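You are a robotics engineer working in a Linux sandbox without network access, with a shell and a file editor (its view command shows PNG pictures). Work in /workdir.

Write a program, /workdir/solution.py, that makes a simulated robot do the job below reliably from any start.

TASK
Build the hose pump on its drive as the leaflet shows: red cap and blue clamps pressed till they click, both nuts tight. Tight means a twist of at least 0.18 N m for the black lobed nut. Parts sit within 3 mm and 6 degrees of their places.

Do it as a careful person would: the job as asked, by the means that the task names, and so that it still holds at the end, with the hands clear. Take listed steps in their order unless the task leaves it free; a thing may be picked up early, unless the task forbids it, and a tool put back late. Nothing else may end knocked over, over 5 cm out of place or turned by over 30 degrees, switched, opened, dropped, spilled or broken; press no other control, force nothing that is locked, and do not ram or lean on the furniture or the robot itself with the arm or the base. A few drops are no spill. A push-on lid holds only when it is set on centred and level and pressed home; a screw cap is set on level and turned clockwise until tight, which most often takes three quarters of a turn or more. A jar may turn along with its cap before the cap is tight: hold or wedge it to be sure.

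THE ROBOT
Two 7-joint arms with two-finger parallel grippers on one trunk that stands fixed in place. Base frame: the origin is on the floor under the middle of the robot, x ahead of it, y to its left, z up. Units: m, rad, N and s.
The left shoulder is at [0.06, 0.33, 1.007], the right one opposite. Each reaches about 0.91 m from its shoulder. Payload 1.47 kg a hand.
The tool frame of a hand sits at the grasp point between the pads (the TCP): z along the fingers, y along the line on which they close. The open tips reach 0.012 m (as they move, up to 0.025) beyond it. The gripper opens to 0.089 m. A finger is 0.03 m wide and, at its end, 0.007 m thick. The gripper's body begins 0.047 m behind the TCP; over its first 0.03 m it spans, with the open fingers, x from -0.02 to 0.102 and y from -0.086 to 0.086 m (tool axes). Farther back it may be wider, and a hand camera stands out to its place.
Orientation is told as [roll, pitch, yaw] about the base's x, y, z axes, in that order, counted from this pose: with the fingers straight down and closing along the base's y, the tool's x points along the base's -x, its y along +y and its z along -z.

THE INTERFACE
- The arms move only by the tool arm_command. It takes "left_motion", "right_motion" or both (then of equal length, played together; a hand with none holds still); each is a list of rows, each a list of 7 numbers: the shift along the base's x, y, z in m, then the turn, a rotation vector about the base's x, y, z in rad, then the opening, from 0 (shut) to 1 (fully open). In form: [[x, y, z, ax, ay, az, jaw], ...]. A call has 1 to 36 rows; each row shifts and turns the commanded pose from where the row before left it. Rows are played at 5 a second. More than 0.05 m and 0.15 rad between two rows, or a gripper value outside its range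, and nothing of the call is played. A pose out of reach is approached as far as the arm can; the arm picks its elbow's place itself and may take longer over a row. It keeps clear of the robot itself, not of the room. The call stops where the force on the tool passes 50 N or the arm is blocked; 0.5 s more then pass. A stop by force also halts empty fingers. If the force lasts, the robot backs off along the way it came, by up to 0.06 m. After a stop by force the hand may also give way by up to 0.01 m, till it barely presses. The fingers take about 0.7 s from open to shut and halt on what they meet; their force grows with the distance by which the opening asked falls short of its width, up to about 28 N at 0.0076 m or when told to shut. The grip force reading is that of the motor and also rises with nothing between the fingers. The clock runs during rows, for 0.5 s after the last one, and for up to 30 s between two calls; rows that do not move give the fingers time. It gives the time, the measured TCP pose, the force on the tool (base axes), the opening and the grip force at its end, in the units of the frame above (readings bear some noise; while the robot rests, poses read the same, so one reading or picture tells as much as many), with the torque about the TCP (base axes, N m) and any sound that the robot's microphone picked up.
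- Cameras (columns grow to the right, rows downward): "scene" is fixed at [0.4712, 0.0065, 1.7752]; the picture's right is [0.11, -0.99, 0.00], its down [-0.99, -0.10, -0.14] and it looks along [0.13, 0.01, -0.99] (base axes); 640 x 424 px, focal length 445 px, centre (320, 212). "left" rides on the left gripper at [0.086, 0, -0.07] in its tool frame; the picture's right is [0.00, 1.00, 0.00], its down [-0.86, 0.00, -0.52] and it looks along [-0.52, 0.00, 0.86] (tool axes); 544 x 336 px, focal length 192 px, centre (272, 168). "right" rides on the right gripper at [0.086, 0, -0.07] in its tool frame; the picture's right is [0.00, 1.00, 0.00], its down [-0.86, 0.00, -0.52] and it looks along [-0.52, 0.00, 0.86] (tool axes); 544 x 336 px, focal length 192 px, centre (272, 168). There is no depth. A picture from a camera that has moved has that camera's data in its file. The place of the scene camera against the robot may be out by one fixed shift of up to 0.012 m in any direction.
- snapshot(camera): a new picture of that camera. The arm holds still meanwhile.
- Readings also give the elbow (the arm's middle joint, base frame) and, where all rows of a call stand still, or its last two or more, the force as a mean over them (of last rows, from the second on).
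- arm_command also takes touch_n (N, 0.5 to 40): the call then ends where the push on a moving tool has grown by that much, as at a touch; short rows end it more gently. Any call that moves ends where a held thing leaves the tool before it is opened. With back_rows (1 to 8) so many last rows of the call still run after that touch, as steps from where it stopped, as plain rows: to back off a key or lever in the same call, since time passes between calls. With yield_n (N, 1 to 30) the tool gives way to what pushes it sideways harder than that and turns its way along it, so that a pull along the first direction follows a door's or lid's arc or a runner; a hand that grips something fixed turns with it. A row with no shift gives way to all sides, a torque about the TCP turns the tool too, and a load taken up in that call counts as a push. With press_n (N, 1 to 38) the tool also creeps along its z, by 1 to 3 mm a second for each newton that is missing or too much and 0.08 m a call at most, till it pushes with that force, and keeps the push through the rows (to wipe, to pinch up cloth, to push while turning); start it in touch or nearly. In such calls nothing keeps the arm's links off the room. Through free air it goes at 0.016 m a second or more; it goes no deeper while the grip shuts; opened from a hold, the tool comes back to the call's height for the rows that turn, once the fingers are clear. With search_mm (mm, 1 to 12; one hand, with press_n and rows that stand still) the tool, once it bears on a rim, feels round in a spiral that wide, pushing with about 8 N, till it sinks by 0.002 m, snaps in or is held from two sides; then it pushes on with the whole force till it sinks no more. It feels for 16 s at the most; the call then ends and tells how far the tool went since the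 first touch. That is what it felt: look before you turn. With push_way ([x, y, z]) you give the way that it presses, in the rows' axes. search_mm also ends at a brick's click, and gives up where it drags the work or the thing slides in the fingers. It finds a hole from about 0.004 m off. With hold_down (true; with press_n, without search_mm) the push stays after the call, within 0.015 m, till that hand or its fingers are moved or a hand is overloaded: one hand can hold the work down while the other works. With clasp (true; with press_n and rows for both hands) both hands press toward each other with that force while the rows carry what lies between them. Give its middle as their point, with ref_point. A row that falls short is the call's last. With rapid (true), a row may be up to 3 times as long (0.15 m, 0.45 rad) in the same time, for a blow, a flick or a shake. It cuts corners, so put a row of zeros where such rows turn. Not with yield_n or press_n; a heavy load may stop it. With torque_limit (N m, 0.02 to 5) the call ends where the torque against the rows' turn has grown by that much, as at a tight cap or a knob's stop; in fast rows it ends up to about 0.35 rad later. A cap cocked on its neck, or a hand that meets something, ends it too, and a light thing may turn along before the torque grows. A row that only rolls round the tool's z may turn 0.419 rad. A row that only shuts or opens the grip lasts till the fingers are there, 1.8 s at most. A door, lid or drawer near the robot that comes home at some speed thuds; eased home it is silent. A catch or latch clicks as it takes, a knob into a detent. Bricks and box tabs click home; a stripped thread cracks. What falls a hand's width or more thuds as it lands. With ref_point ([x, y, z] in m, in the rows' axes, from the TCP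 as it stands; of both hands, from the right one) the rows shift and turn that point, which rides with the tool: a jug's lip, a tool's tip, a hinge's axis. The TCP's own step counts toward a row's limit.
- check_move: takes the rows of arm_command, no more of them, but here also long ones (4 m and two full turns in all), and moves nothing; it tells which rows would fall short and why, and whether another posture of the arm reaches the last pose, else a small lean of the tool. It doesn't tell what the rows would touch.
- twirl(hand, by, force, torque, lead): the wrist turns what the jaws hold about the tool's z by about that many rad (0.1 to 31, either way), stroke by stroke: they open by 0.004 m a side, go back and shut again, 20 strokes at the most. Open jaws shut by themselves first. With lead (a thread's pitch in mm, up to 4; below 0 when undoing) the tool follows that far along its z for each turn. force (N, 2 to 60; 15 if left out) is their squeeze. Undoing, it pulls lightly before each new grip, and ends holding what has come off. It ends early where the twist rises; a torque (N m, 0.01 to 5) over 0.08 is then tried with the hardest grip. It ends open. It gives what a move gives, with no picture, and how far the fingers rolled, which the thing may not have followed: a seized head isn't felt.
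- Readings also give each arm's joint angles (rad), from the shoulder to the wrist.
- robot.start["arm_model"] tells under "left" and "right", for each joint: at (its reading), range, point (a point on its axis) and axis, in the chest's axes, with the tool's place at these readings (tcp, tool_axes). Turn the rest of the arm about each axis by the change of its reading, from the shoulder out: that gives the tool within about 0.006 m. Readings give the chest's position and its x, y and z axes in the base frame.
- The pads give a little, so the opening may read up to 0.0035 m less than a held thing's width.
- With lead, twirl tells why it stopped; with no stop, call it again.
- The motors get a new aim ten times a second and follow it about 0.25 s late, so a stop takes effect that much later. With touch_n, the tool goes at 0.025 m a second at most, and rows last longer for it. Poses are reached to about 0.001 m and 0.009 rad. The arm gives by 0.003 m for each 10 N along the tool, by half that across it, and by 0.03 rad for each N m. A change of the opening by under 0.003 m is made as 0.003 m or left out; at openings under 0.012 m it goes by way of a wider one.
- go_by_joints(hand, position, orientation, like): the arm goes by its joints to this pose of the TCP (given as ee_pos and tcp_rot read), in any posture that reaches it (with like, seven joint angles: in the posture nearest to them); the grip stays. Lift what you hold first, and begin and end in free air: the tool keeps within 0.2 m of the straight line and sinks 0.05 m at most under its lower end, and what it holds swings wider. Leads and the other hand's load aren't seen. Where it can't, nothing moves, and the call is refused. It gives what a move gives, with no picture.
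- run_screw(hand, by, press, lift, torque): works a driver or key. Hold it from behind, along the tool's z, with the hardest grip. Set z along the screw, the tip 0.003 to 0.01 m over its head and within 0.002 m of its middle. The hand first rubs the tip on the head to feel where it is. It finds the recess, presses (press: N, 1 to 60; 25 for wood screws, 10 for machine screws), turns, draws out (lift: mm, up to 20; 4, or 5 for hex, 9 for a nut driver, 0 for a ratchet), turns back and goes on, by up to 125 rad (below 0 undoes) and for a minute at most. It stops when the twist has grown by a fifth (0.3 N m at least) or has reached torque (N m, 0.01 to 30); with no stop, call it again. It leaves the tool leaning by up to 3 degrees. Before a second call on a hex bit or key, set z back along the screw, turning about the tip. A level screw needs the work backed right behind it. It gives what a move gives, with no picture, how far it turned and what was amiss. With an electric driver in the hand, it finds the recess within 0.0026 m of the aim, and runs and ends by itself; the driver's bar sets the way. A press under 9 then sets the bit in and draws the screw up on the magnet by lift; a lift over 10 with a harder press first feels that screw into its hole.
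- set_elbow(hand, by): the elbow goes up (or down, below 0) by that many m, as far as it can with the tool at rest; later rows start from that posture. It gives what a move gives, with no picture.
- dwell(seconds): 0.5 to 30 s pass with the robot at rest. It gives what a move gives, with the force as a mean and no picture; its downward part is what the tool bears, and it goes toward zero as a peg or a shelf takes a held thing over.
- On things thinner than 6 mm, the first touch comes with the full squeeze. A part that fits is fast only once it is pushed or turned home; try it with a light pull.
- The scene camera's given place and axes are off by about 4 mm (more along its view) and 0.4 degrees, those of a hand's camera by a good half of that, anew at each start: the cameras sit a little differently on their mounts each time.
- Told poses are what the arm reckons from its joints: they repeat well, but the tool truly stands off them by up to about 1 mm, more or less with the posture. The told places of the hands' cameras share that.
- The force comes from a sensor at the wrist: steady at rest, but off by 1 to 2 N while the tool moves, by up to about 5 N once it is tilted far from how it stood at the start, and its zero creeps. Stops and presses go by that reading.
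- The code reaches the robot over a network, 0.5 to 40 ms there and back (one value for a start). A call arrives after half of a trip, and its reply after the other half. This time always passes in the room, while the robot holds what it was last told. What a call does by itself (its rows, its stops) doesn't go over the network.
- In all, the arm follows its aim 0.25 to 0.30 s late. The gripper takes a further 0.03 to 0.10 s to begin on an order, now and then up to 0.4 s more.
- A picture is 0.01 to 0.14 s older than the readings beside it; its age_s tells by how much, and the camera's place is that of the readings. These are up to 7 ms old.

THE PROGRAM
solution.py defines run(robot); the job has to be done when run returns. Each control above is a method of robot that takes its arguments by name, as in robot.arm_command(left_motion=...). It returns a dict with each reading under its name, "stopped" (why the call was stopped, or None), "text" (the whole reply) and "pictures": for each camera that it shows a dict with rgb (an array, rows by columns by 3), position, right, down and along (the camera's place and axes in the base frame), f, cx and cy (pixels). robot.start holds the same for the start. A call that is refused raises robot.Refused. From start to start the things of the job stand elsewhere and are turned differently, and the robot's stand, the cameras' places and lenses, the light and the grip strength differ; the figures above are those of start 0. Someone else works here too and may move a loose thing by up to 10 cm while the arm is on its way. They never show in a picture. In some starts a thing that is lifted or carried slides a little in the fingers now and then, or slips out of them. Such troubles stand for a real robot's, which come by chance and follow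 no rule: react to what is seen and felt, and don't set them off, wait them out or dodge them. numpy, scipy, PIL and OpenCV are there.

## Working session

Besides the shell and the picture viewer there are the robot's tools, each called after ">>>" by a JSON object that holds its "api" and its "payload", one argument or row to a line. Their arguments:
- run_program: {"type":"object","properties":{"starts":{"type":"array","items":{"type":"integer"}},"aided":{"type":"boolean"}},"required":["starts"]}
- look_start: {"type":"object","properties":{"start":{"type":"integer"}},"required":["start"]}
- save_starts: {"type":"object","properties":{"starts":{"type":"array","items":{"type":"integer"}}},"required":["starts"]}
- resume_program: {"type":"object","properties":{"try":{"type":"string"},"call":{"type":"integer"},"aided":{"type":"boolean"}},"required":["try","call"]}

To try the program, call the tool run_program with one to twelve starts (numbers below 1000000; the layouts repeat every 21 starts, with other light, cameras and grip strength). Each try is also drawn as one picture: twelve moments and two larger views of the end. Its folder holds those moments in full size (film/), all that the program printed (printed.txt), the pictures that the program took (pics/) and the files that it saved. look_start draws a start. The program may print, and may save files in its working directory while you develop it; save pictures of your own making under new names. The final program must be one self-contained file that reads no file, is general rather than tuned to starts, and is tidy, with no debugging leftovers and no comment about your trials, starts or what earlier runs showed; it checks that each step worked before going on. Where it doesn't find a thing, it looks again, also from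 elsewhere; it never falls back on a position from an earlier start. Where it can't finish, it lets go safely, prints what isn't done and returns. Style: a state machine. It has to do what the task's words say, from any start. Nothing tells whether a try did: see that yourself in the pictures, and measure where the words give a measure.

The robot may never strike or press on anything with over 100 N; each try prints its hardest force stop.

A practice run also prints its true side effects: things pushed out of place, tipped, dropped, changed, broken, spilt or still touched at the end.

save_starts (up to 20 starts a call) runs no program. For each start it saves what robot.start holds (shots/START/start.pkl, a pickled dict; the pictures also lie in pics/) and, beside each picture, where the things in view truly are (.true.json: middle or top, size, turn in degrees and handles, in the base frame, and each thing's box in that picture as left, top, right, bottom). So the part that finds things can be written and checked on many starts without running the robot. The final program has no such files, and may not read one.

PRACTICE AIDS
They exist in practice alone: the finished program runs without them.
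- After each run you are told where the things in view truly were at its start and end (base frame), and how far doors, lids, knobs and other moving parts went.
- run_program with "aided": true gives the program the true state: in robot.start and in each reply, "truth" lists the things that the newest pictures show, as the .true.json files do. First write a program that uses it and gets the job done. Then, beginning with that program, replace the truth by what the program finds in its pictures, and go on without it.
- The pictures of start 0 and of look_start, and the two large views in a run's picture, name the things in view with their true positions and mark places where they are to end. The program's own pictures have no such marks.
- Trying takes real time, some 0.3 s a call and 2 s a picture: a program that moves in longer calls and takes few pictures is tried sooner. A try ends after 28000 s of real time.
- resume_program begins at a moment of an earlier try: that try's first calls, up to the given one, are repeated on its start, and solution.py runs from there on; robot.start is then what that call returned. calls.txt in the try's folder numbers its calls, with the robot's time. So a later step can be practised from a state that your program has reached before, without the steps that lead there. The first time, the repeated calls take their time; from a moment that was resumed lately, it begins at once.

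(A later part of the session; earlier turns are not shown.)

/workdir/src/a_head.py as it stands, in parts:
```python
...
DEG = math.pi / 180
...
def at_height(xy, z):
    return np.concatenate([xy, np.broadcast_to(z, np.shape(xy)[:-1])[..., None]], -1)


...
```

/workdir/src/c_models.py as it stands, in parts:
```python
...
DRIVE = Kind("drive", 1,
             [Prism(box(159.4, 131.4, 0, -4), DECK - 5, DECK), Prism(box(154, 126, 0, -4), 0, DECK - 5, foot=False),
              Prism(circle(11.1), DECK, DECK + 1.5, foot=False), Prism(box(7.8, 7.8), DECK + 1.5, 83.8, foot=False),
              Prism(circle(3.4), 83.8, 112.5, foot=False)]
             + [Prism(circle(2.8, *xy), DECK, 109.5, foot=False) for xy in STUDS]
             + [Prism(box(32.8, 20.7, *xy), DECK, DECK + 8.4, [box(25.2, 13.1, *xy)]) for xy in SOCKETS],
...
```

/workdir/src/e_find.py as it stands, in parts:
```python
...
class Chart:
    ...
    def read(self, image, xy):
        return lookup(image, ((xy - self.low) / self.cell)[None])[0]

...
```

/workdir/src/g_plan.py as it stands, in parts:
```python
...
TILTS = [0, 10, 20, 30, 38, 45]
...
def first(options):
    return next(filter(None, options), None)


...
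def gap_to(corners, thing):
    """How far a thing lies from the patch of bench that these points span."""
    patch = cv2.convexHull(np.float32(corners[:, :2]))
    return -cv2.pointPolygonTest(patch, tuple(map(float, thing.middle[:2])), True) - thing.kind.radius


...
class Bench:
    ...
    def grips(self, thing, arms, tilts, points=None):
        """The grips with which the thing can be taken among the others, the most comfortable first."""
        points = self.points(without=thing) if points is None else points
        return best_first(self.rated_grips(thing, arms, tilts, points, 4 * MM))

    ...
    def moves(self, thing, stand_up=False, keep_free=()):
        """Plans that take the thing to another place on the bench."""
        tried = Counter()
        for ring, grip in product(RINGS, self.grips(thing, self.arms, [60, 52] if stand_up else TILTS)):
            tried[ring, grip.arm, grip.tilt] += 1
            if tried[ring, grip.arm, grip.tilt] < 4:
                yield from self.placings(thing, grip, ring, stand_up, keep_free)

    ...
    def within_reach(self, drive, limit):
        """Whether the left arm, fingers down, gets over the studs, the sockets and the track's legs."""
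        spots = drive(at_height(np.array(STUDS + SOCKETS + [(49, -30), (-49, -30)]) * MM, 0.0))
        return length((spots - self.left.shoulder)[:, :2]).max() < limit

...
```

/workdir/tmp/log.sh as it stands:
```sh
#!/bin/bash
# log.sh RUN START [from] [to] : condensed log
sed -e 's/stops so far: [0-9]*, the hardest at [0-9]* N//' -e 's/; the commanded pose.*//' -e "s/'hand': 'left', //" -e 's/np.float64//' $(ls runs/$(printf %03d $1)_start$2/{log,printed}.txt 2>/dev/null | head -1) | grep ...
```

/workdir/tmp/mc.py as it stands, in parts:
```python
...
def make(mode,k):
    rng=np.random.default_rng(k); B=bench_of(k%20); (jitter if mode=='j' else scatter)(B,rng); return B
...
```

```bash
cd /workdir; cat tmp/pl.py | head -60; cat > tmp/t30.py <<'E'
src=open('/workdir/tmp/mc.py').read().split("if __name__")[0]; exec(src)
B=make('r',13); d=B.drive.pose
print('drive',d.t,d.yaw/DEG,B.within_reach(d,0.69))
corners=d(at_height(DRIVE.prisms[0].loops[0],0.0))
for t in B.loose: print(t.kind.name,t.middle,round(gap_to(corners,t)*1000), bool(first(B.moves(t))))
print(first(B.grips(B.drive,[B.left],TILTS)))
E
python tmp/t30.py
```

```text
exec(open('/workdir/tmp/rec.py').read())
def bench_of(s):
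    st,v,T=shot(s)
    class R: start=st
    B=Bench(Arm(R,'left'),Arm(R,'right'))
    a,b,c,d=pickle.load(open(f'/workdir/shots/{s}/leaf.pkl','rb'))
    B.leaflet=Thing(LEAFLET,Pose(a,b)); B.front=Pose(c,d); B.drive=[t for t in T if t.kind is DRIVE][0]; B.loose=[t for t in T if t.kind is not DRIVE]
    return B
def simulate(B):
    t0=time.time(); out=[]; worst=0
    for step in STEPS:
        o=step.kind.name
        for it in range(24):
            t1=time.time(); p=B.plan_for(step); worst=max(worst,time.time()-t1)
            if p is None:
                o+=':FAIL'; B.built[step]=step.seats[0]; break
            if p.seat is not None:
                B.loose.remove(p.thing); B.built[step]=step.seats[p.seat]; break
            if p.thing is B.drive:
                sh=p.goal.t-B.drive.pose.t; sh=unit(sh)*min(length(sh)+.012,STROKE)*.7
                o+=f':drag{(sh[:2]*1000).round().astype(int)}t{p.grip.tilt/DEG:.0f}'; B.drive.pose=B.drive.pose.shifted(sh); continue
            o+=f':{"" if p.thing.kind is step.kind else p.thing.kind.name+"-"}{p.grip.arm.name[0].upper()}{p.grip.tilt/DEG:.0f}'; p.thing.pose=p.goal
        else: o+=':LOOP'; B.built[step]=step.seats[0]
        if ':' in o: out.append(o)
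    return f"{round(time.time()-t0)} {round(worst,1)} "+' '.join(out)
def draw(B,out,extra=()):
    im=np.full((620,1100,3),255,np.uint8)
    f=lambda p:np.stack([(0.7-p[:,1])*1000,(1.0-p[:,0])*1000],1).astype(int)
    for t in B.things():
        for q in f(t.hull): cv2.circle(im,tuple(q),1,(0,0,0),-1)
        cv2.putText(im,t.kind.name,tuple(f(t.middle[None])[0]),0,0.4,(200,0,0),1)
    for a in B.arms: cv2.circle(im,tuple(f(a.shoulder[None])[0]),690,(0,150,0),1)
    e=f(B.front(np.array([[0,-1,0],[0,1,0.]]))); cv2.line(im,tuple(e[0]),tuple(e[1]),(0,0,255),1)
    return im
drive [ 0.8519 -0.0274  0.74  ] -77.03157643763682 False
track [ 0.8231 -0.2875  0.7577] 94 True
rotor [0.6799 0.2887 0.7566] 232 True
roller [0.6075 0.5093 0.7497] 491 True
roller [0.6636 0.0866 0.7497] 105 True
roller [0.5949 0.302  0.7497] 308 True
roller [0.7012 0.5045 0.7497] 463 True
plate [0.7756 0.1264 0.748 ] 51 True
cover [ 0.7192 -0.3577  0.754 ] 176 True
clamp [0.8918 0.4099 0.7458] 326 False
nut [ 0.6397 -0.0932  0.7481] 139 True
clamp [0.5667 0.2265 0.7458] 257 True
nut [0.5876 0.3674 0.7481] 365 True
cap [0.586  0.0613 0.7466] 174 True
None
```

```bash
cd /workdir; mv src src_new; cp -r old/src5 src; python tmp/mc.py r 13 14; rm -r src; mv src_new src; python tmp/mc.py r 20 40; python tmp/mc.py j 20 40
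```

```text
r 13 13 0 0.0 rotor:FAIL roller:FAIL roller:FAIL roller:FAIL roller:FAIL plate:FAIL cap:FAIL clamp:FAIL clamp:FAIL track:FAIL cover:FAIL nut:FAIL nut:FAIL
r bad 1 of 1
r bad 0 of 20
j bad 0 of 20
```

>>> {"api": "run_program", "payload": {
  "starts": [203,204,207,210],
  "aided": true
}}

```text
start 203: the program ran to its end; ended at 328 s after 143 calls; force stops 0; side effects: none; picture: runs/032_start203/film.png
truly, at the start (base frame, m): pump drive middle [0.682, 0.3, 0.796], turned 113.0 degrees; cream pump track middle [0.89, 0.378, 0.758], turned 106.0 degrees; black pump rotor middle [0.75, 0.456, 0.756], turned -176.0 degrees; orange roller middle [0.641, -0.08, 0.75], turned -11.0 degrees; orange roller middle [0.668, 0.104, 0.75], turned -163.0 degrees; orange roller middle [0.554, 0.296, 0.75], turned -124.0 degrees; orange roller middle [0.732, -0.111, 0.75], turned 49.0 degrees; silver rotor plate middle [0.646, 0.481, 0.749], turned 92.0 degrees; clear pump cover middle [0.827, -0.022, 0.754], turned 174.0 degrees; blue tube clamp middle [0.674, 0.05, 0.746], turned -25.0 degrees; black lobed nut middle [0.674, -0.013, 0.748], turned 142.0 degrees; blue tube clamp middle [0.625, -0.131, 0.746], turned 69.0 degrees; black lobed nut middle [0.557, 0.182, 0.748], turned -2.0 degrees; red rotor cap middle [0.603, 0.172, 0.747], turned -84.0 degrees
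truly, at the end (base frame, m): pump drive middle [0.682, 0.3, 0.796], turned 113.0 degrees; cream pump track middle [0.89, 0.378, 0.758], turned 106.0 degrees; black pump rotor middle [0.75, 0.456, 0.756], turned -176.0 degrees; orange roller middle [0.641, -0.08, 0.75], turned -11.0 degrees; orange roller middle [0.668, 0.104, 0.75], turned -163.0 degrees; orange roller middle [0.537, 0.155, 0.75], turned 134.0 degrees; orange roller middle [0.732, -0.111, 0.75], turned 49.0 degrees; silver rotor plate middle [0.646, 0.481, 0.749], turned 92.0 degrees; clear pump cover middle [0.827, -0.022, 0.754], turned 174.0 degrees; blue tube clamp middle [0.684, 0.05, 0.746], turned -11.0 degrees; black lobed nut middle [0.674, -0.013, 0.748], turned 142.0 degrees; blue tube clamp middle [0.625, -0.131, 0.746], turned 69.0 degrees; black lobed nut middle [0.658, 0.031, 0.754], turned 119.0 degrees; red rotor cap middle [0.584, 0.13, 0.747], turned -113.0 degrees; pump leaflet middle [1.084, 0.248, 0.873], turned -87.0 degrees
Setback: dropped for the test. / Setback: no way is found to fetch the nut. / Setback: no way is found to fetch the nut. / Setback: no way is found to fetch the nut. / Setback: dropped for the test. / Setback: dropped for the test. / KeyError: <<run_path>.Step object at 0x7f8ce8b8e510>
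calls 143 sim 327.6 real 304

start 204: the program ran to its end; ended at 309 s after 141 calls; force stops 0; side effects: none; picture: runs/032_start204/film.png
truly, at the start (base frame, m): pump drive middle [0.701, 0.22, 0.796], turned -90.0 degrees; cream pump track middle [0.785, 0.445, 0.758], turned 4.0 degrees; black pump rotor middle [0.562, 0.332, 0.756], turned -1.0 degrees; orange roller middle [0.812, 0.225, 0.75], turned 175.0 degrees; orange roller middle [0.631, -0.191, 0.75], turned -156.0 degrees; orange roller middle [0.532, -0.095, 0.75], turned 2.0 degrees; orange roller middle [0.564, 0.218, 0.75], turned -23.0 degrees; silver rotor plate middle [0.635, 0.51, 0.749], turned 75.0 degrees; clear pump cover middle [0.776, -0.009, 0.754], turned 151.0 degrees; blue tube clamp middle [0.557, 0.061, 0.746], turned 152.0 degrees; black lobed nut middle [0.526, -0.044, 0.748], turned -176.0 degrees; blue tube clamp middle [0.585, -0.07, 0.746], turned 142.0 degrees; black lobed nut middle [0.7, 0.105, 0.748], turned 43.0 degrees; red rotor cap middle [0.527, 0.176, 0.747], turned -87.0 degrees
truly, at the end (base frame, m): 
Setback: dropped for the test. / Setback: dropped for the test. / Setback: the fingers missed the cap. / Setback: dropped for the test. / KeyError: <<run_path>.Step object at 0x7f425d36a510>
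calls 141 sim 308.8 real 288

start 207: the program ran to its end; ended at 219 s after 80 calls; force stops 0; side effects: none; picture: runs/032_start207/film.png
truly, at the start (base frame, m): pump drive middle [0.663, 0.098, 0.796], turned 176.0 degrees; cream pump track middle [0.74, 0.381, 0.758], turned 145.0 degrees; black pump rotor middle [0.566, 0.235, 0.756], turned -122.0 degrees; orange roller middle [0.699, -0.227, 0.75], turned 158.0 degrees; orange roller middle [0.618, -0.035, 0.75], turned 113.0 degrees; orange roller middle [0.583, -0.119, 0.75], turned -138.0 degrees; orange roller middle [0.577, -0.196, 0.75], turned 135.0 degrees; silver rotor plate middle [0.572, 0.392, 0.749], turned 39.0 degrees; clear pump cover middle [0.802, -0.084, 0.754], turned -75.0 degrees; blue tube clamp middle [0.526, 0.022, 0.746], turned 107.0 degrees; black lobed nut middle [0.529, -0.094, 0.748], turned -151.0 degrees; blue tube clamp middle [0.636, -0.156, 0.746], turned 104.0 degrees; black lobed nut middle [0.669, -0.339, 0.748], turned -29.0 degrees; red rotor cap middle [0.818, 0.079, 0.747], turned -19.0 degrees
truly, at the end (base frame, m): 
Setback: dropped for the test. / Setback: no way is found to fetch the nut. / Setback: no way is found to fetch the nut. / Setback: no way is found to fetch the cap. / Setback: no way is found to fetch the cap. / Setback: no way is found to fetch the cap. / KeyError: <<run_path>.Step object at 0x7f0b8bd16510>
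calls 80 sim 219.2 real 221

start 210: the program ran to its end; ended at 303 s after 124 calls; force stops 0; side effects: none; picture: runs/032_start210/film.png
truly, at the start (base frame, m): pump drive middle [0.697, 0.117, 0.796], turned -92.0 degrees; cream pump track middle [0.718, 0.319, 0.758], turned 80.0 degrees; black pump rotor middle [0.557, 0.184, 0.756], turned -24.0 degrees; orange roller middle [0.712, -0.026, 0.75], turned -21.0 degrees; orange roller middle [0.575, -0.103, 0.75], turned 171.0 degrees; orange roller middle [0.553, -0.339, 0.75], turned 89.0 degrees; orange roller middle [0.539, -0.017, 0.75], turned 14.0 degrees; silver rotor plate middle [0.566, 0.321, 0.749], turned -64.0 degrees; clear pump cover middle [0.822, -0.11, 0.754], turned 78.0 degrees; blue tube clamp middle [0.696, -0.239, 0.746], turned 123.0 degrees; black lobed nut middle [0.546, -0.198, 0.748], turned -66.0 degrees; blue tube clamp middle [0.564, 0.041, 0.746], turned 18.0 degrees; black lobed nut middle [0.569, 0.102, 0.748], turned 102.0 degrees; red rotor cap middle [0.621, -0.004, 0.747], turned -52.0 degrees
truly, at the end (base frame, m): 
Setback: dropped for the test. / Setback: no way is found to fetch the nut. / Setback: no way is found to fetch the nut. / Setback: no way is found to fetch the nut. / Setback: dropped for the test. / Setback: dropped for the test. / KeyError: <<run_path>.Step object at 0x7f08fa98e510>
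calls 124 sim 302.7 real 290
```

```bash
cd /workdir; for s in 203 204 207 210; do echo "--- $s"; tmp/log.sh 32 $s | grep -E "approach|lie|RESULT|Setback|truth|observe|MISSED|refine" | cut -c1-175 | head -32; done
```

```text
--- 203
#5 call 9 t=22 approach nut (555.3 181.9 740.0 y59.4) left tilt 0 twist 1 -> seat
      refine (556.7 182.3 740.0 y57.6) 0.75 TRUE[-0.  -0.2 -0.2] tilt 0
Setback: dropped for the test.
      truth black lobed nut [0.658, 0.031, 0.754] 146
      observe new nut(662.9 31.8 751.4 y-60.3)0.56 missing []
Setback: no way is found to fetch the nut.
      truth black lobed nut [0.658, 0.031, 0.754] 146
Setback: no way is found to fetch the nut.
      truth black lobed nut [0.658, 0.031, 0.754] 146
Setback: no way is found to fetch the nut.
RESULT GAVE UP nut
      truth black lobed nut [0.658, 0.031, 0.754] 146
#32 call 51 t=132 approach cap (602.6 171.4 740.0 y-0.8) left tilt 0 twist 16 -> seat
      refine (603.1 172.0 740.0 y5.9) 0.70 TRUE[-0.1 -0.   0.7] tilt 0
Setback: dropped for the test.
      truth black lobed nut [0.658, 0.031, 0.754] 146
      truth red rotor cap [0.631, 0.128, 0.748] 88
      observe new cap(630.1 127.5 740.3 y0.9)0.68 missing []
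#41 call 70 t=175 approach cap (630.1 127.5 740.3 y0.9) left tilt 0 twist -25 -> seat
      lie cap [-0. -0.  1.] -> [ 0.96 -0.29  0.  ] TRUE[ 0.8  0.1 -0. ] tilt 88
      refine (624.4 130.0 748.0 y72.4) 0.66 TRUE[ 0.4  0.  -0. ] tilt 88
#43 call 74 t=184 approach cap (624.4 130.0 748.0 y72.4) left tilt 0 twist 2 -> (590.0 156.4 748.0 y-0.0)
      lie cap [ 0.95 -0.32  0.  ] -> [ 0.94 -0.35  0.  ] TRUE[ 0.2 -0.3 -0. ] tilt 88
      refine (624.9 129.9 748.0 y70.2) 0.66 TRUE[ 0.   0.3 -0. ] tilt 88
#47 call 88 t=208 approach cap (589.9 156.5 748.0 y-0.0) right tilt 52 twist 49 -> (580.0 130.0 751.4 y60.0)
      lie cap [ 0. -1.  0.] -> [-0.02 -1.    0.  ] TRUE[-0.7  0.1 -0. ] tilt 88
      refine (590.6 156.1 748.0 y-0.2) 0.62 TRUE[-0.6  0.3 -0. ] tilt 88
#51 call 110 t=256 approach cap (580.3 129.6 740.3 y60.0) left tilt 0 twist 6 -> seat
      lie cap [-0.  0.  1.] -> [-0.  0.  1.] TRUE[0.7 0.1 0.3] tilt 0
      refine (583.4 128.8 740.3 y74.8) 0.72 TRUE[0.6 0.2 0.3] tilt 0
RESULT cap TRUE[0.6 1.2 0.3] tilt 0
#55 call 123 t=286 approach roller (553.3 296.1 740.0 y-0.3) left tilt 0 twist 4 -> seat
--- 204
#5 call 9 t=22 approach nut (525.9 -45.8 740.0 y62.8) left tilt 0 twist -3 -> seat
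      refine (525.8 -43.8 740.0 y64.1) 0.76 TRUE[-0.1 -0.3 -0.2] tilt 0
Setback: dropped for the test.
      observe new nut(683.7 390.0 740.0 y56.3)0.65 missing []
#14 call 28 t=73 approach nut (683.7 390.0 740.0 y56.3) left tilt 0 twist 6 -> seat
      lie nut [-0. -0.  1.] -> [-0.  0.  1.] TRUE[ 0.5  0.3 -0.2] tilt 0
      refine (684.6 389.5 740.0 y51.9) 0.77 TRUE[ 0.2  0.6 -0.2] tilt 0
RESULT nut TRUE[-0.8 -0.4  0.8] tilt 0
#18 call 38 t=92 approach cap (526.5 174.6 740.0 y-1.6) left tilt 0 twist -13 -> seat
      refine (526.8 176.0 740.0 y3.1) 0.71 TRUE[ 0.2 -0.   0.7] tilt 0
Setback: dropped for the test.
      truth red rotor cap [0.532, 0.429, 0.748] 89
      observe new cap(529.9 429.0 740.3 y-0.2)0.65 missing []
#27 call 58 t=139 approach cap (529.9 429.0 740.3 y-0.2) left tilt 0 twist 3 -> seat
      lie cap [ 0. -0.  1.] -> [-0.72 -0.7   0.  ] TRUE[ 0.2 -0.6 -0. ] tilt 89
      refine (536.7 434.1 748.0 y-46.0) 0.63 TRUE[ 0.  -0.6 -0. ] tilt 89
#29 call 62 t=148 approach cap (536.7 434.1 748.0 y-46.0) left tilt 0 twist 32 -> (535.5 446.8 748.0 y-120.0)
      lie cap [-0.74 -0.67  0.  ] -> [0.75 0.66 0.  ] TRUE[ 0.  -0.6 -0. ] tilt 89
      refine (527.2 425.3 748.0 y130.8) 0.74 TRUE[-0.1 -0.6 -0. ] tilt 89
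#31 call 66 t=155 approach cap (527.2 425.3 748.0 y130.8) left tilt 0 twist 29 -> (524.5 453.2 748.0 y60.0)
      lie cap [0.75 0.66 0.  ] -> [0.75 0.66 0.  ] TRUE[ 0.  -0.6 -0. ] tilt 89
      refine (527.3 425.3 748.0 y130.9) 0.72 TRUE[-0.2 -0.6 -0. ] tilt 89
      MISSED width 0.0 TRUE[83.8 -5.6 -0. ] tilt 88
Setback: the fingers missed the cap.
      truth red rotor cap [0.616, 0.424, 0.748] 88
      observe lost cap(527.3 425.3 748.0 y130.9) new cap(614.0 424.5 740.0 y-0.3)0.68 missing []
#39 call 83 t=187 approach cap (614.0 424.5 740.0 y-0.3) left tilt 0 twist 5 -> seat
      lie cap [0. 0. 1.] -> [-0.2  -0.98  0.  ] TRUE[ 0.6 -0.5 -0. ] tilt 88
      refine (617.0 430.7 748.0 y-11.7) 0.64 TRUE[ 0.4 -0.3 -0. ] tilt 88
#41 call 87 t=197 approach cap (617.0 430.7 748.0 y-11.7) left tilt 0 twist 69 -> (535.5 446.8 748.0 y-120.0)
      lie cap [-0.19 -0.98  0.  ] -> [0.23 0.97 0.  ] TRUE[ 0.5 -0.6 -0. ] tilt 88
      refine (614.2 418.5 748.0 y166.8) 0.69 TRUE[ 0.3 -0.8 -0. ] tilt 88
--- 207
#5 call 9 t=22 approach nut (528.5 -95.4 740.0 y30.7) left tilt 0 twist -2 -> seat
      refine (529.1 -94.0 740.0 y28.4) 0.78 TRUE[-0.2 -0.4 -0.2] tilt 0
Setback: dropped for the test.
      truth black lobed nut [0.645, 0.545, 0.784] 48
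      observe new nut(698.2 558.0 751.4 y-176.6)0.64 missing []
#14 call 29 t=74 approach nut (698.2 558.0 751.4 y-176.6) left tilt 0 twist 73 -> (693.7 562.7 751.4 y-150.0)
      lie nut [0.06 1.   0.  ] -> [0.03 1.   0.  ] TRUE[-54.  -20.   32.6] tilt 48
      refine (698.4 557.2 751.4 y178.0) 0.22 TRUE[-54.1 -20.5  32.6] tilt 48
      observe new nut(583.4 227.9 751.4 y76.0)0.63 missing []
Setback: no way is found to fetch the nut.
      truth black lobed nut [0.645, 0.545, 0.784] 48
Setback: no way is found to fetch the nut.
RESULT GAVE UP nut
      truth black lobed nut [0.645, 0.545, 0.784] 48
Setback: no way is found to fetch the cap.
      truth black lobed nut [0.645, 0.545, 0.784] 48
Setback: no way is found to fetch the cap.
      truth black lobed nut [0.645, 0.545, 0.784] 48
Setback: no way is found to fetch the cap.
RESULT GAVE UP cap
      truth black lobed nut [0.645, 0.545, 0.784] 48
--- 210
#5 call 9 t=22 approach nut (568.2 102.1 740.0 y39.9) left tilt 0 twist 4 -> seat
      refine (569.1 102.7 740.0 y40.8) 0.75 TRUE[-0.1 -0.9 -0.1] tilt 0
Setback: dropped for the test.
      truth black lobed nut [0.665, 0.524, 0.784] 48
      observe new nut(537.4 187.7 751.4 y-89.6)0.61 missing []
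Setback: no way is found to fetch the nut.
      truth black lobed nut [0.665, 0.524, 0.784] 48
Setback: no way is found to fetch the nut.
      truth black lobed nut [0.665, 0.524, 0.784] 48
Setback: no way is found to fetch the nut.
RESULT GAVE UP nut
      truth black lobed nut [0.665, 0.524, 0.784] 48
#32 call 51 t=141 approach cap (620.7 -4.2 740.0 y-6.9) left tilt 0 twist -51 -> seat
      refine (621.9 -4.0 740.0 y2.0) 0.67 TRUE[-0.9 -0.   0.7] tilt 0
Setback: dropped for the test.
      truth black lobed nut [0.665, 0.524, 0.784] 48
      observe new cap(693.7 450.6 740.0 y-0.8)0.46 missing []
#41 call 72 t=190 approach cap (693.7 450.6 740.0 y-0.8) left tilt 0 twist 3 -> seat
      lie cap [0. 0. 1.] -> [ 0.2  -0.98 -0.  ] TRUE[ -72.7 -453.1   -1. ] tilt 0
      refine (692.5 455.4 748.0 y11.3) 0.72 TRUE[ -72.8 -453.1   -1. ] tilt 0
#43 call 76 t=200 approach cap (692.5 455.4 748.0 y11.3) left tilt 52 twist 92 -> (690.0 460.0 751.4 y30.0)
      lie cap [ 0.18 -0.98 -0.  ] -> [ 0.16 -0.99 -0.  ] TRUE[ -73.3 -451.8   -1. ] tilt 0
      refine (693.5 454.1 748.0 y9.8) 0.62 TRUE[ -73.6 -451.7   -1. ] tilt 0
#47 call 92 t=231 approach cap (690.0 460.4 740.3 y30.0) left tilt 0 twist 3 -> seat
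      lie cap [ 0. -0.  1.] -> [ 0. -0.  1.] TRUE[ -68.7 -465.2    0.3] tilt 0
      refine (690.1 461.1 740.3 y46.3) 0.76 TRUE[ -69.1 -465.1    0.3] tilt 0
RESULT cap TRUE[ -69.1 -465.1    0.3] tilt 0
#51 call 103 t=253 approach roller (539.5 -17.5 740.0 y18.2) left tilt 0 twist 9 -> seat
      refine (540.1 -16.2 740.0 y18.4) 0.72 TRUE[-1.1 -0.8  0.4] tilt 0
Setback: dropped for the test.
      truth black lobed nut [0.665, 0.524, 0.784] 48
```

```bash
cd /workdir; python - <<'E'
import glob
from PIL import Image
ims=[]
for s in (203,207,210):
    fs=sorted(glob.glob(f'runs/032_start{s}/pics/*_scene.png')); ims+= [fs[2],fs[3]]
im=Image.new('RGB',(640*3,424*2))
for i,f in enumerate(ims): im.paste(Image.open(f),(640*(i//2),424*(i%2)))
im.resize((1600,707)).save('tmp/v1.png')
E
```

```text
(no output)
```

View /workdir/tmp/v1.png

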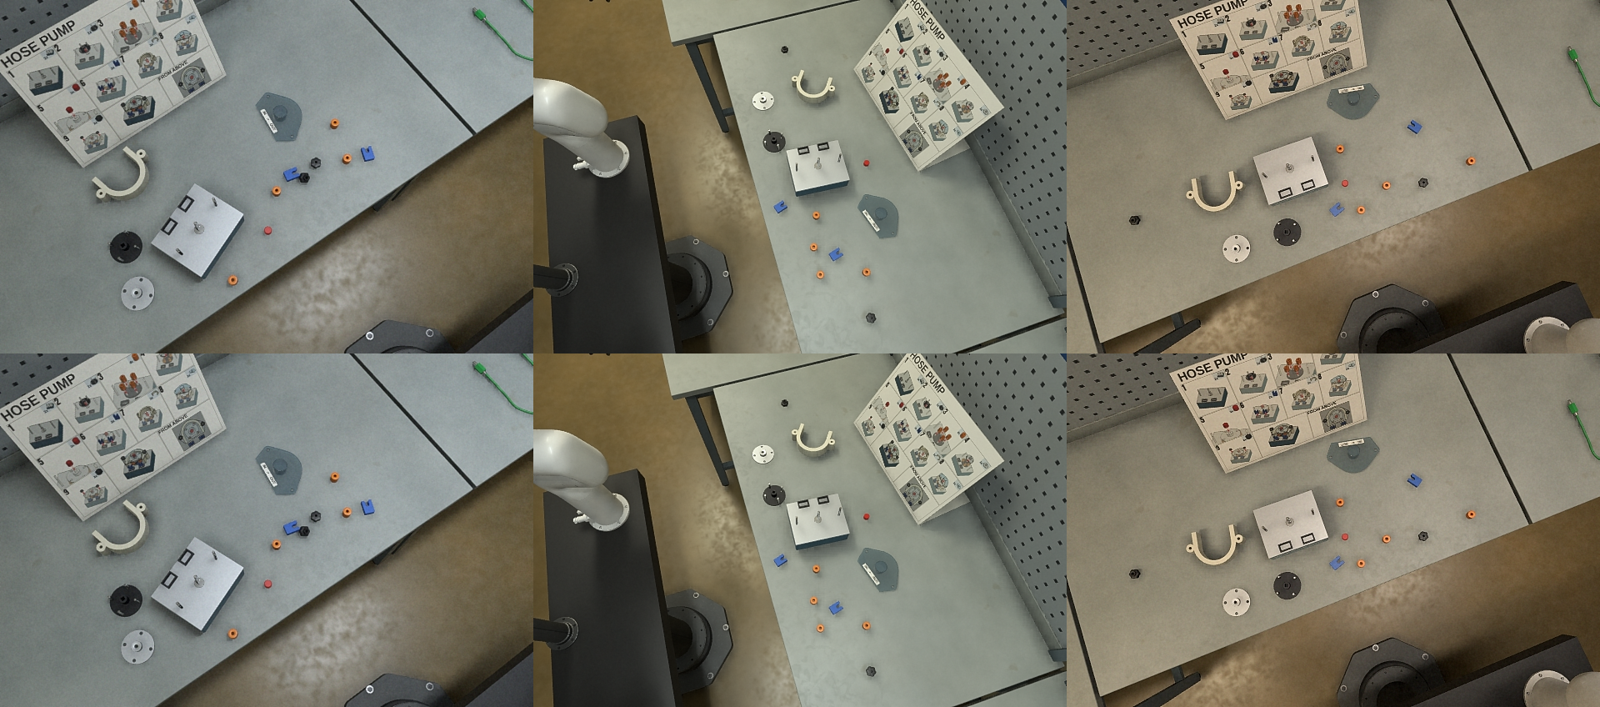

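```bash
cd /workdir; ls; wc -l src/*; ls tmp | head -100; ls runs 2>/dev/null | tail
```

```text
old
pics
runs
shots
solution.py
src
start0
tmp
   87 src/a_head.py
  105 src/b_shapes.py
  139 src/c_models.py
  160 src/d_fit.py
  132 src/e_find.py
  299 src/f_arm.py
  338 src/g_plan.py
  441 src/h_job.py
 1701 total
ba.py
ba1.pkl
ba2.pkl
ba2.py
base.py
build.py
colours.py
crops.py
dev_tail.py
dims.py
e1.py
e10.py
e2.py
e3.py
e4.py
e5.py
ed.py
final.py
final_023.py
h100.pkl
h106.pkl
kin.py
lib.py
log.sh
mc.py
mount8False.pkl
mount8True.pkl
o1.txt
o2.txt
ortho.py
p_cap.png
p_clamp.png
p_cover.png
p_nut.png
p_plate.png
p_roller.png
p_rotor.png
p_track.png
peek.py
pl.py
q.py
rec.py
sheet.py
sheet0.png
sheet1.png
sheet2.png
sheet3.png
show.py
t1.py
t10.py
t11.py
t12.py
t13.py
t14.py
t15.py
t16.py
t17.py
t18.py
t19.py
t2.py
t20.py
t21.py
t22.py
t23.py
t3.py
t30.py
t4.py
t5.py
t7.py
t8.py
t9.py
tints.pkl
v.png
v1.png
v2.png
v3.png
v4.png
x1.py
x12.py
x2.py
x3.py
027_start205
027_start209
028_start203
029_start203
030_start203
031_start203
032_start203
032_start204
032_start207
032_start210
```

```bash
cd /workdir; cat src/a_head.py src/b_shapes.py src/c_models.py
```

```text
import math
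from collections import Counter
from contextlib import contextmanager, suppress
from functools import cached_property, lru_cache
from itertools import chain, islice, product

import cv2
import numpy as np
from scipy.spatial import cKDTree
from scipy.spatial.transform import Rotation

MM = 1e-3
DEG = math.pi / 180
QUARTER, HALF, FULL = math.pi / 2, math.pi, 2 * math.pi
BENCH_Z = 0.74
X, Y, UP = np.eye(3)


# ---------------------------------------------------------------- poses

def wrap(angle, period=FULL):
    return (angle + period / 2) % period - period / 2


def turn(vector):
    return Rotation.from_rotvec(vector).as_matrix()


def length(vector):
    return np.linalg.norm(vector, axis=-1)


def unit(vector):
    return vector / (length(vector)[..., None] + 1e-12)


def bearing(vector):
    return math.atan2(vector[1], vector[0])


def heading(angle):
    return np.array([math.cos(angle), math.sin(angle), 0.0])


def at_height(xy, z):
    return np.concatenate([xy, np.broadcast_to(z, np.shape(xy)[:-1])[..., None]], -1)


class Pose:
    """A rigid frame: rotation R and origin t."""

    def __init__(self, R=np.eye(3), t=(0, 0, 0)):
        self.R = np.array(R, float)
        self.t = np.array(t, float)

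    @staticmethod
    def level(x, y, z, yaw=0.0):
        return Pose(turn(UP * yaw), (x, y, z))

    def __matmul__(self, other):
        return Pose(self.R @ other.R, self.R @ other.t + self.t)

    def __call__(self, points):
        return np.asarray(points) @ self.R.T + self.t

    def inverse(self):
        return Pose(self.R.T, -self.R.T @ self.t)

    def shifted(self, shift):
        return Pose(self.R, self.t + shift)

    def turned(self, vector, about=None):
        rotation, about = turn(vector), self.t if about is None else about
        return Pose(rotation @ self.R, about + rotation @ (self.t - about))

    def turn_to(self, other):
        return Rotation.from_matrix(other.R @ self.R.T).as_rotvec()

    @property
    def yaw(self):
        return bearing(self.R[:, 0])

    @property
    def lean(self):
        return math.acos(np.clip(self.R[2, 2], -1, 1))


# ---------------------------------------------------------------- shapes (outlines in mm)

def arc(x, y, radius, first, last, count):
    angles = np.radians(np.linspace(first, last, count))
    return np.stack([x + radius * np.cos(angles), y + radius * np.sin(angles)], 1)


def circle(radius, x=0.0, y=0.0):
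    return arc(x, y, radius, 0, 360, 49)[:-1]


def box(width, depth, x=0.0, y=0.0):
    return np.array([[-1, -1], [1, -1], [1, 1], [-1, 1]]) * [width / 2, depth / 2] + [x, y]


def mirrored(half):
    return np.vstack([half, np.array(half)[::-1] * [-1, 1]])


def along_outline(loop, spacing):
    """Evenly spaced points on a closed outline, and its direction at each."""
    sides = np.roll(loop, -1, 0) - loop
    lengths = length(sides)
    ends = np.cumsum(lengths)
    count = max(12, round(ends[-1] / spacing))
    at = (np.arange(count) + 0.5) * ends[-1] / count
    side = np.searchsorted(ends, at)
    ways = sides[side] / lengths[side, None]
    return loop[side] + ways * (at - ends[side] + lengths[side])[:, None], ways


def outward(ways):
    return ways[..., ::-1] * [1, -1]


class Prism:
    """An anticlockwise outline, with holes, drawn out from z0 to z1."""
    CELL = 0.25 * MM
    SKIN = 0.4 * MM

    def __init__(self, outline, z0, z1, holes=(), foot=True):
        self.loops = [np.array(outline, float) * MM] + [np.array(hole, float)[::-1] * MM for hole in holes]
        self.z0, self.z1, self.foot = z0 * MM, z1 * MM, foot
        self.low = np.append(self.loops[0].min(0), self.z0)
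        self.high = np.append(self.loops[0].max(0), self.z1)

    @cached_property
    def core(self):
        """Raster of the section, less a skin so that grazing rays pass."""
        width, height = np.ceil((self.high - self.low)[:2] / self.CELL).astype(int) + 1
        raster = np.zeros((height, width), np.uint8)
        cv2.fillPoly(raster, [np.round((loop - self.low[:2]) / self.CELL).astype(np.int32) for loop in self.loops], 1)
        return cv2.erode(raster, np.ones((5, 5), np.uint8), borderValue=0) > 0

    @cached_property
    def marrow(self):
        """Some hundred points within the prism, close under its top."""
        step = max(1, round(math.sqrt(self.core.sum() / 150)))
        cells = np.argwhere(self.core[step // 2::step, step // 2::step])[:, ::-1] * step + step // 2
        return at_height(self.low[:2] + cells * self.CELL, self.z1 - self.SKIN)

    @cached_property
    def hull(self):
        """Points spread over the prism's walls and top."""
        spacing = max(5 * MM, (self.high - self.low).max() / 20)
        xy = along_outline(self.loops[0], spacing)[0]
        heights = np.linspace(self.z0, self.z1, 2 + int((self.z1 - self.z0) / (1.5 * spacing)))
        return np.vstack([at_height(xy, z) for z in heights] + [self.marrow[::4]])

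    def blocks(self, points, eye):
        """Which of the lines from the points to the eye pass through the prism."""
        way = eye - points
        way = np.where(np.abs(way) < 1e-9, 1e-9, way)
        a, b = (self.low + self.SKIN - points) / way, (self.high - self.SKIN - points) / way
        enter = np.maximum(np.minimum(a, b).max(1), 0)
        leave = np.minimum(np.maximum(a, b).min(1), 1)
        hit = enter < leave
        if hit.any():
            steps = enter[hit, None] + (leave - enter)[hit, None] * np.linspace(0, 1, 20)
            xy = points[hit, None, :2] + steps[..., None] * way[hit, None, :2]
            cell = np.round((xy - self.low[:2]) / self.CELL).astype(int)
            hit[hit] = self.core[cell[..., 1], cell[..., 0]].any(1)
        return hit

    def edges(self, eye, pixel):
        """Points, directions and weights of the edges that face the eye, a few pixels apart."""
        near, far = (self.z1, self.z0) if 2 * eye[2] > self.z0 + self.z1 else (self.z0, self.z1)
        height, spacing = self.z1 - self.z0, 2.5 * pixel
        for loop in self.loops:
            xy, ways = along_outline(loop, spacing)
            wall = (unit(eye - at_height(xy, near))[:, :2] * outward(ways)).sum(1) * height / pixel
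            thin = (wall > 0) & (wall < 3)
            yield (at_height(xy, np.where(thin, (near + far) / 2, near)), at_height(ways, 0.0),
                   np.where(thin & (wall > 1), 0.25, 1.0))
            if self.foot:
                yield at_height(xy[wall >= 3], far), at_height(ways[wall >= 3], 0.0), np.full((wall >= 3).sum(), 0.4)
            sides = unit(np.roll(loop, -1, 0) - loop)
            seen = ((eye[:2] - loop) * outward(sides)).sum(1) > 0
            sharp = (sides * np.roll(sides, 1, 0)).sum(1) < 0.7
            for corner in loop[(seen != np.roll(seen, 1)) | (sharp & seen)]:
                count = int(height * length(unit(eye - at_height(corner, near))[:2]) / spacing)
                z = self.z0 + (np.arange(count) + 0.5) / max(count, 1) * height
                yield at_height(np.tile(corner, (count, 1)), z), np.tile(UP, (count, 1)), np.full(count, 0.7)


# ---------------------------------------------------------------- the things of the job (sizes in mm)

class Pinch:
    """Two opposite faces of a part: their distance, the line across them and the point between them."""

    def __init__(self, width, axis, centre, flat=True):
        self.width, self.axis, self.centre, self.flat = width * MM, np.array(axis), np.array(centre) * MM, flat


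def all_round(width, step, first=0, z=0):
    return [Pinch(width, heading(angle * DEG), (0, 0, z), flat=False) for angle in np.arange(first, 180, step)]


class Kind:
    """A sort of thing.

    prisms: its solid, the main face first.
    tint: its range of each of a view's tints.
    period: the turn about its z after which it looks the same, 0 if it is round.
    pinches, tips: where it can be gripped, and how high over its underside the fingertips then stay.
    up: which of its axes points up once it is built in.
    falls: the turns from its first pose into the others in which it can come to rest.
    """

    def __init__(self, name, count, prisms, tint, period, pinches=(), tips=0, up=UP, falls=()):
        self.name, self.count, self.prisms, self.period = name, count, prisms, period
        self.tint = np.array(tint, np.float32).T
        self.pinches, self.tips, self.up, self.falls = pinches, tips * MM, up, falls

    @cached_property
    def hull(self):
        return np.vstack([prism.hull for prism in self.prisms])

    @cached_property
    def middle(self):
        return (self.hull.min(0) + self.hull.max(0)) / 2

    @cached_property
    def radius(self):
        return length((self.hull - self.middle)[:, :2]).max()

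    @property
    def large(self):
        return self.radius > 30 * MM

    def resting(self, R, xy):
        """The pose in which it rests on the bench turned by R, with its middle over xy."""
        return Pose(R, at_height(xy - (R @ self.middle)[:2], BENCH_Z - (self.hull @ R[2]).min()))


ANY = (-9, 9)
BLACK = [(-9, -0.38), (-0.03, 0.06), (-0.09, 0.04)]
ON_SIDE, ON_EDGE, OVERTURNED = turn(X * QUARTER), turn(Y * QUARTER), turn(X * HALF)
DECK = 58
STUDS = [(63.3, 0), (-63.3, 0)]
SOCKETS = [(30.1, -56.2), (-30.1, -56.2)]
PINS = arc(0, 0, 29.1, 45, 315, 4)

DRIVE = Kind("drive", 1,
             [Prism(box(159.4, 131.4, 0, -4), DECK - 5, DECK), Prism(box(154, 126, 0, -4), 0, DECK - 5, foot=False),
              Prism(circle(11.1), DECK, DECK + 1.5, foot=False), Prism(box(7.8, 7.8), DECK + 1.5, 83.8, foot=False),
              Prism(circle(3.4), 83.8, 112.5, foot=False)]
             + [Prism(circle(2.8, *xy), DECK, 109.5, foot=False) for xy in STUDS]
             + [Prism(box(32.8, 20.7, *xy), DECK, DECK + 8.4, [box(25.2, 13.1, *xy)]) for xy in SOCKETS],
             [(-0.2, 9), (-0.03, 0.04), (-0.09, 0.02)], FULL, all_round(8, 90), tips=DECK + 6)
ROTOR = Kind("rotor", 1,
             [Prism(circle(36.1), 0, 5), Prism(circle(8.8), 5, 26.2, [box(8.6, 8.6)])]
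             + [Prism(circle(2.6, *xy), 5, 33.2, foot=False) for xy in PINS],
             BLACK, QUARTER, all_round(18, 90) + all_round(63.4, 90, first=45), tips=9)
ROLLER = Kind("roller", 4, [Prism(circle(9.75), 0, 19.3, [circle(3.3)])],
              [ANY, (0.18, 0.7), (0.16, 9)], 0, all_round(19.7, 15, z=10), tips=5, falls=[ON_SIDE])
ROLLERS_ON_ROTOR = [Prism(circle(9.75, *xy), 5, 24.3, [circle(3.3, *xy)]) for xy in PINS]
PLATE = Kind("plate", 1,
             [Prism(circle(35.8), 0, 4, [circle(3.6, *xy) for xy in PINS]), Prism(circle(11), 4, 16, [circle(3.7)])],
             [(-0.28, 9), (-0.03, 0.05), (-0.08, 0.035)], QUARTER, all_round(22, 45), tips=6.5)
CAP = Kind("cap", 1, [Prism(circle(8.3), 0, 13), Prism(circle(3.6), 0, 0.1)],
           [ANY, (0.25, 9), (-0.05, 0.11)], 0, all_round(16.6, 15, z=7), tips=2.5, falls=[ON_SIDE, OVERTURNED])
CLAMP = Kind("clamp", 2,
             [Prism(mirrored([(11.9, -16.3), (11.9, 16.3), (6, 16.3), (3.7, 11.3), (4.3, 5.2), (3.1, 2.3), (1, 1.3)]),
                    0.2, 11.8)],
             [ANY, (-9, -0.1), (-9, -0.25)], FULL,
             [Pinch(24, X, (0, 0, 6)), Pinch(33, Y, (0, 0, 6)), Pinch(12, UP, (0, 0, 6))], tips=14, up=Y,
             falls=[ON_SIDE, ON_SIDE.T, ON_EDGE])
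TRACK = Kind("track", 1,
             [Prism(np.vstack([mirrored(np.vstack([[(43.3, -40), (55.2, -40)], arc(63.4, 0, 10.7, -140, 140, 28),
                                                   arc(0, 0, 55.1, 8, 88, 22)])), arc(0, 0, 43.3, 180, 0, 46)]),
                    0, 35.4, [circle(3.6, *xy) for xy in STUDS])],
             [(0, 9), (0, 0.1), (0.035, 0.16)], FULL,
             [Pinch(12, X, (49.2, -31.5, 0)), Pinch(12, X, (-49.2, -31.5, 0))]
             + [Pinch(14, heading(angle * DEG), 48 * heading(angle * DEG)) for angle in (40, 65, 90, 115, 140)], tips=20)
COVER = Kind("cover", 1,
             [Prism(mirrored(np.vstack([[(55.4, -39.7)], arc(63.3, 0, 11, -26, 45, 7), arc(0, 0, 55.1, 45, 88, 12)])),
                    0, 5, [circle(3.5, *xy) for xy in STUDS]),
              Prism(circle(17), 5, 28), Prism(box(70.4, 11.6, 0, -30.8), 5, 5.1)],
             [(-0.7, -0.12), (-0.18, -0.055), (-0.14, -0.01)], FULL, all_round(34.5, 15), tips=9)
NUT = Kind("nut", 2,
           [Prism(arc(0, 0, 11.8 + 0.8 * np.cos(np.arange(72) * 30 * DEG), 0, 355, 72), 5.5, 16.3, [circle(2.6)]),
            Prism(circle(7), 0, 5.5)],
           BLACK, 60 * DEG, all_round(26, 15, z=11), tips=4, falls=[ON_SIDE, OVERTURNED])
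LEAFLET = Kind("leaflet", 1, [Prism([(0, 0), (200, 0), (138, 283)], -210, 210)],
               [(-0.15, 9), (0, 0.25), (-0.05, 0.15)], FULL, up=Y)
BENCH = Kind("bench", 1, [], [(-0.6, 0.35), (-0.06, 0.06), (-0.06, 0.06)], 0)
PARTS = (COVER, TRACK, ROTOR, PLATE, CLAMP, ROLLER, CAP, NUT)
Y_UP = Pose(ON_SIDE)


class Thing:
    """One thing of some kind at a pose, and how well it was seen."""

    def __init__(self, kind, pose, score=1.0):
        self.kind, self.pose, self.score = kind, pose, score

    @property
    def middle(self):
        return self.pose(self.kind.middle)

    @property
    def hull(self):
        return self.pose(self.kind.hull)

    @property
    def face(self):
        """Points under its main face, or halfway through it where that does not lie on top."""
        prism = self.kind.prisms[0]
        return self.pose(prism.marrow - UP * (self.pose.lean > 0.5) * (prism.z1 - prism.z0) / 2)

    @property
    def solid(self):
        return self.kind.prisms, self.pose

    @property
    def up(self):
        return self.pose.R @ self.kind.up

    @property
    def upright(self):
        return self.up[2] > 0.9
```

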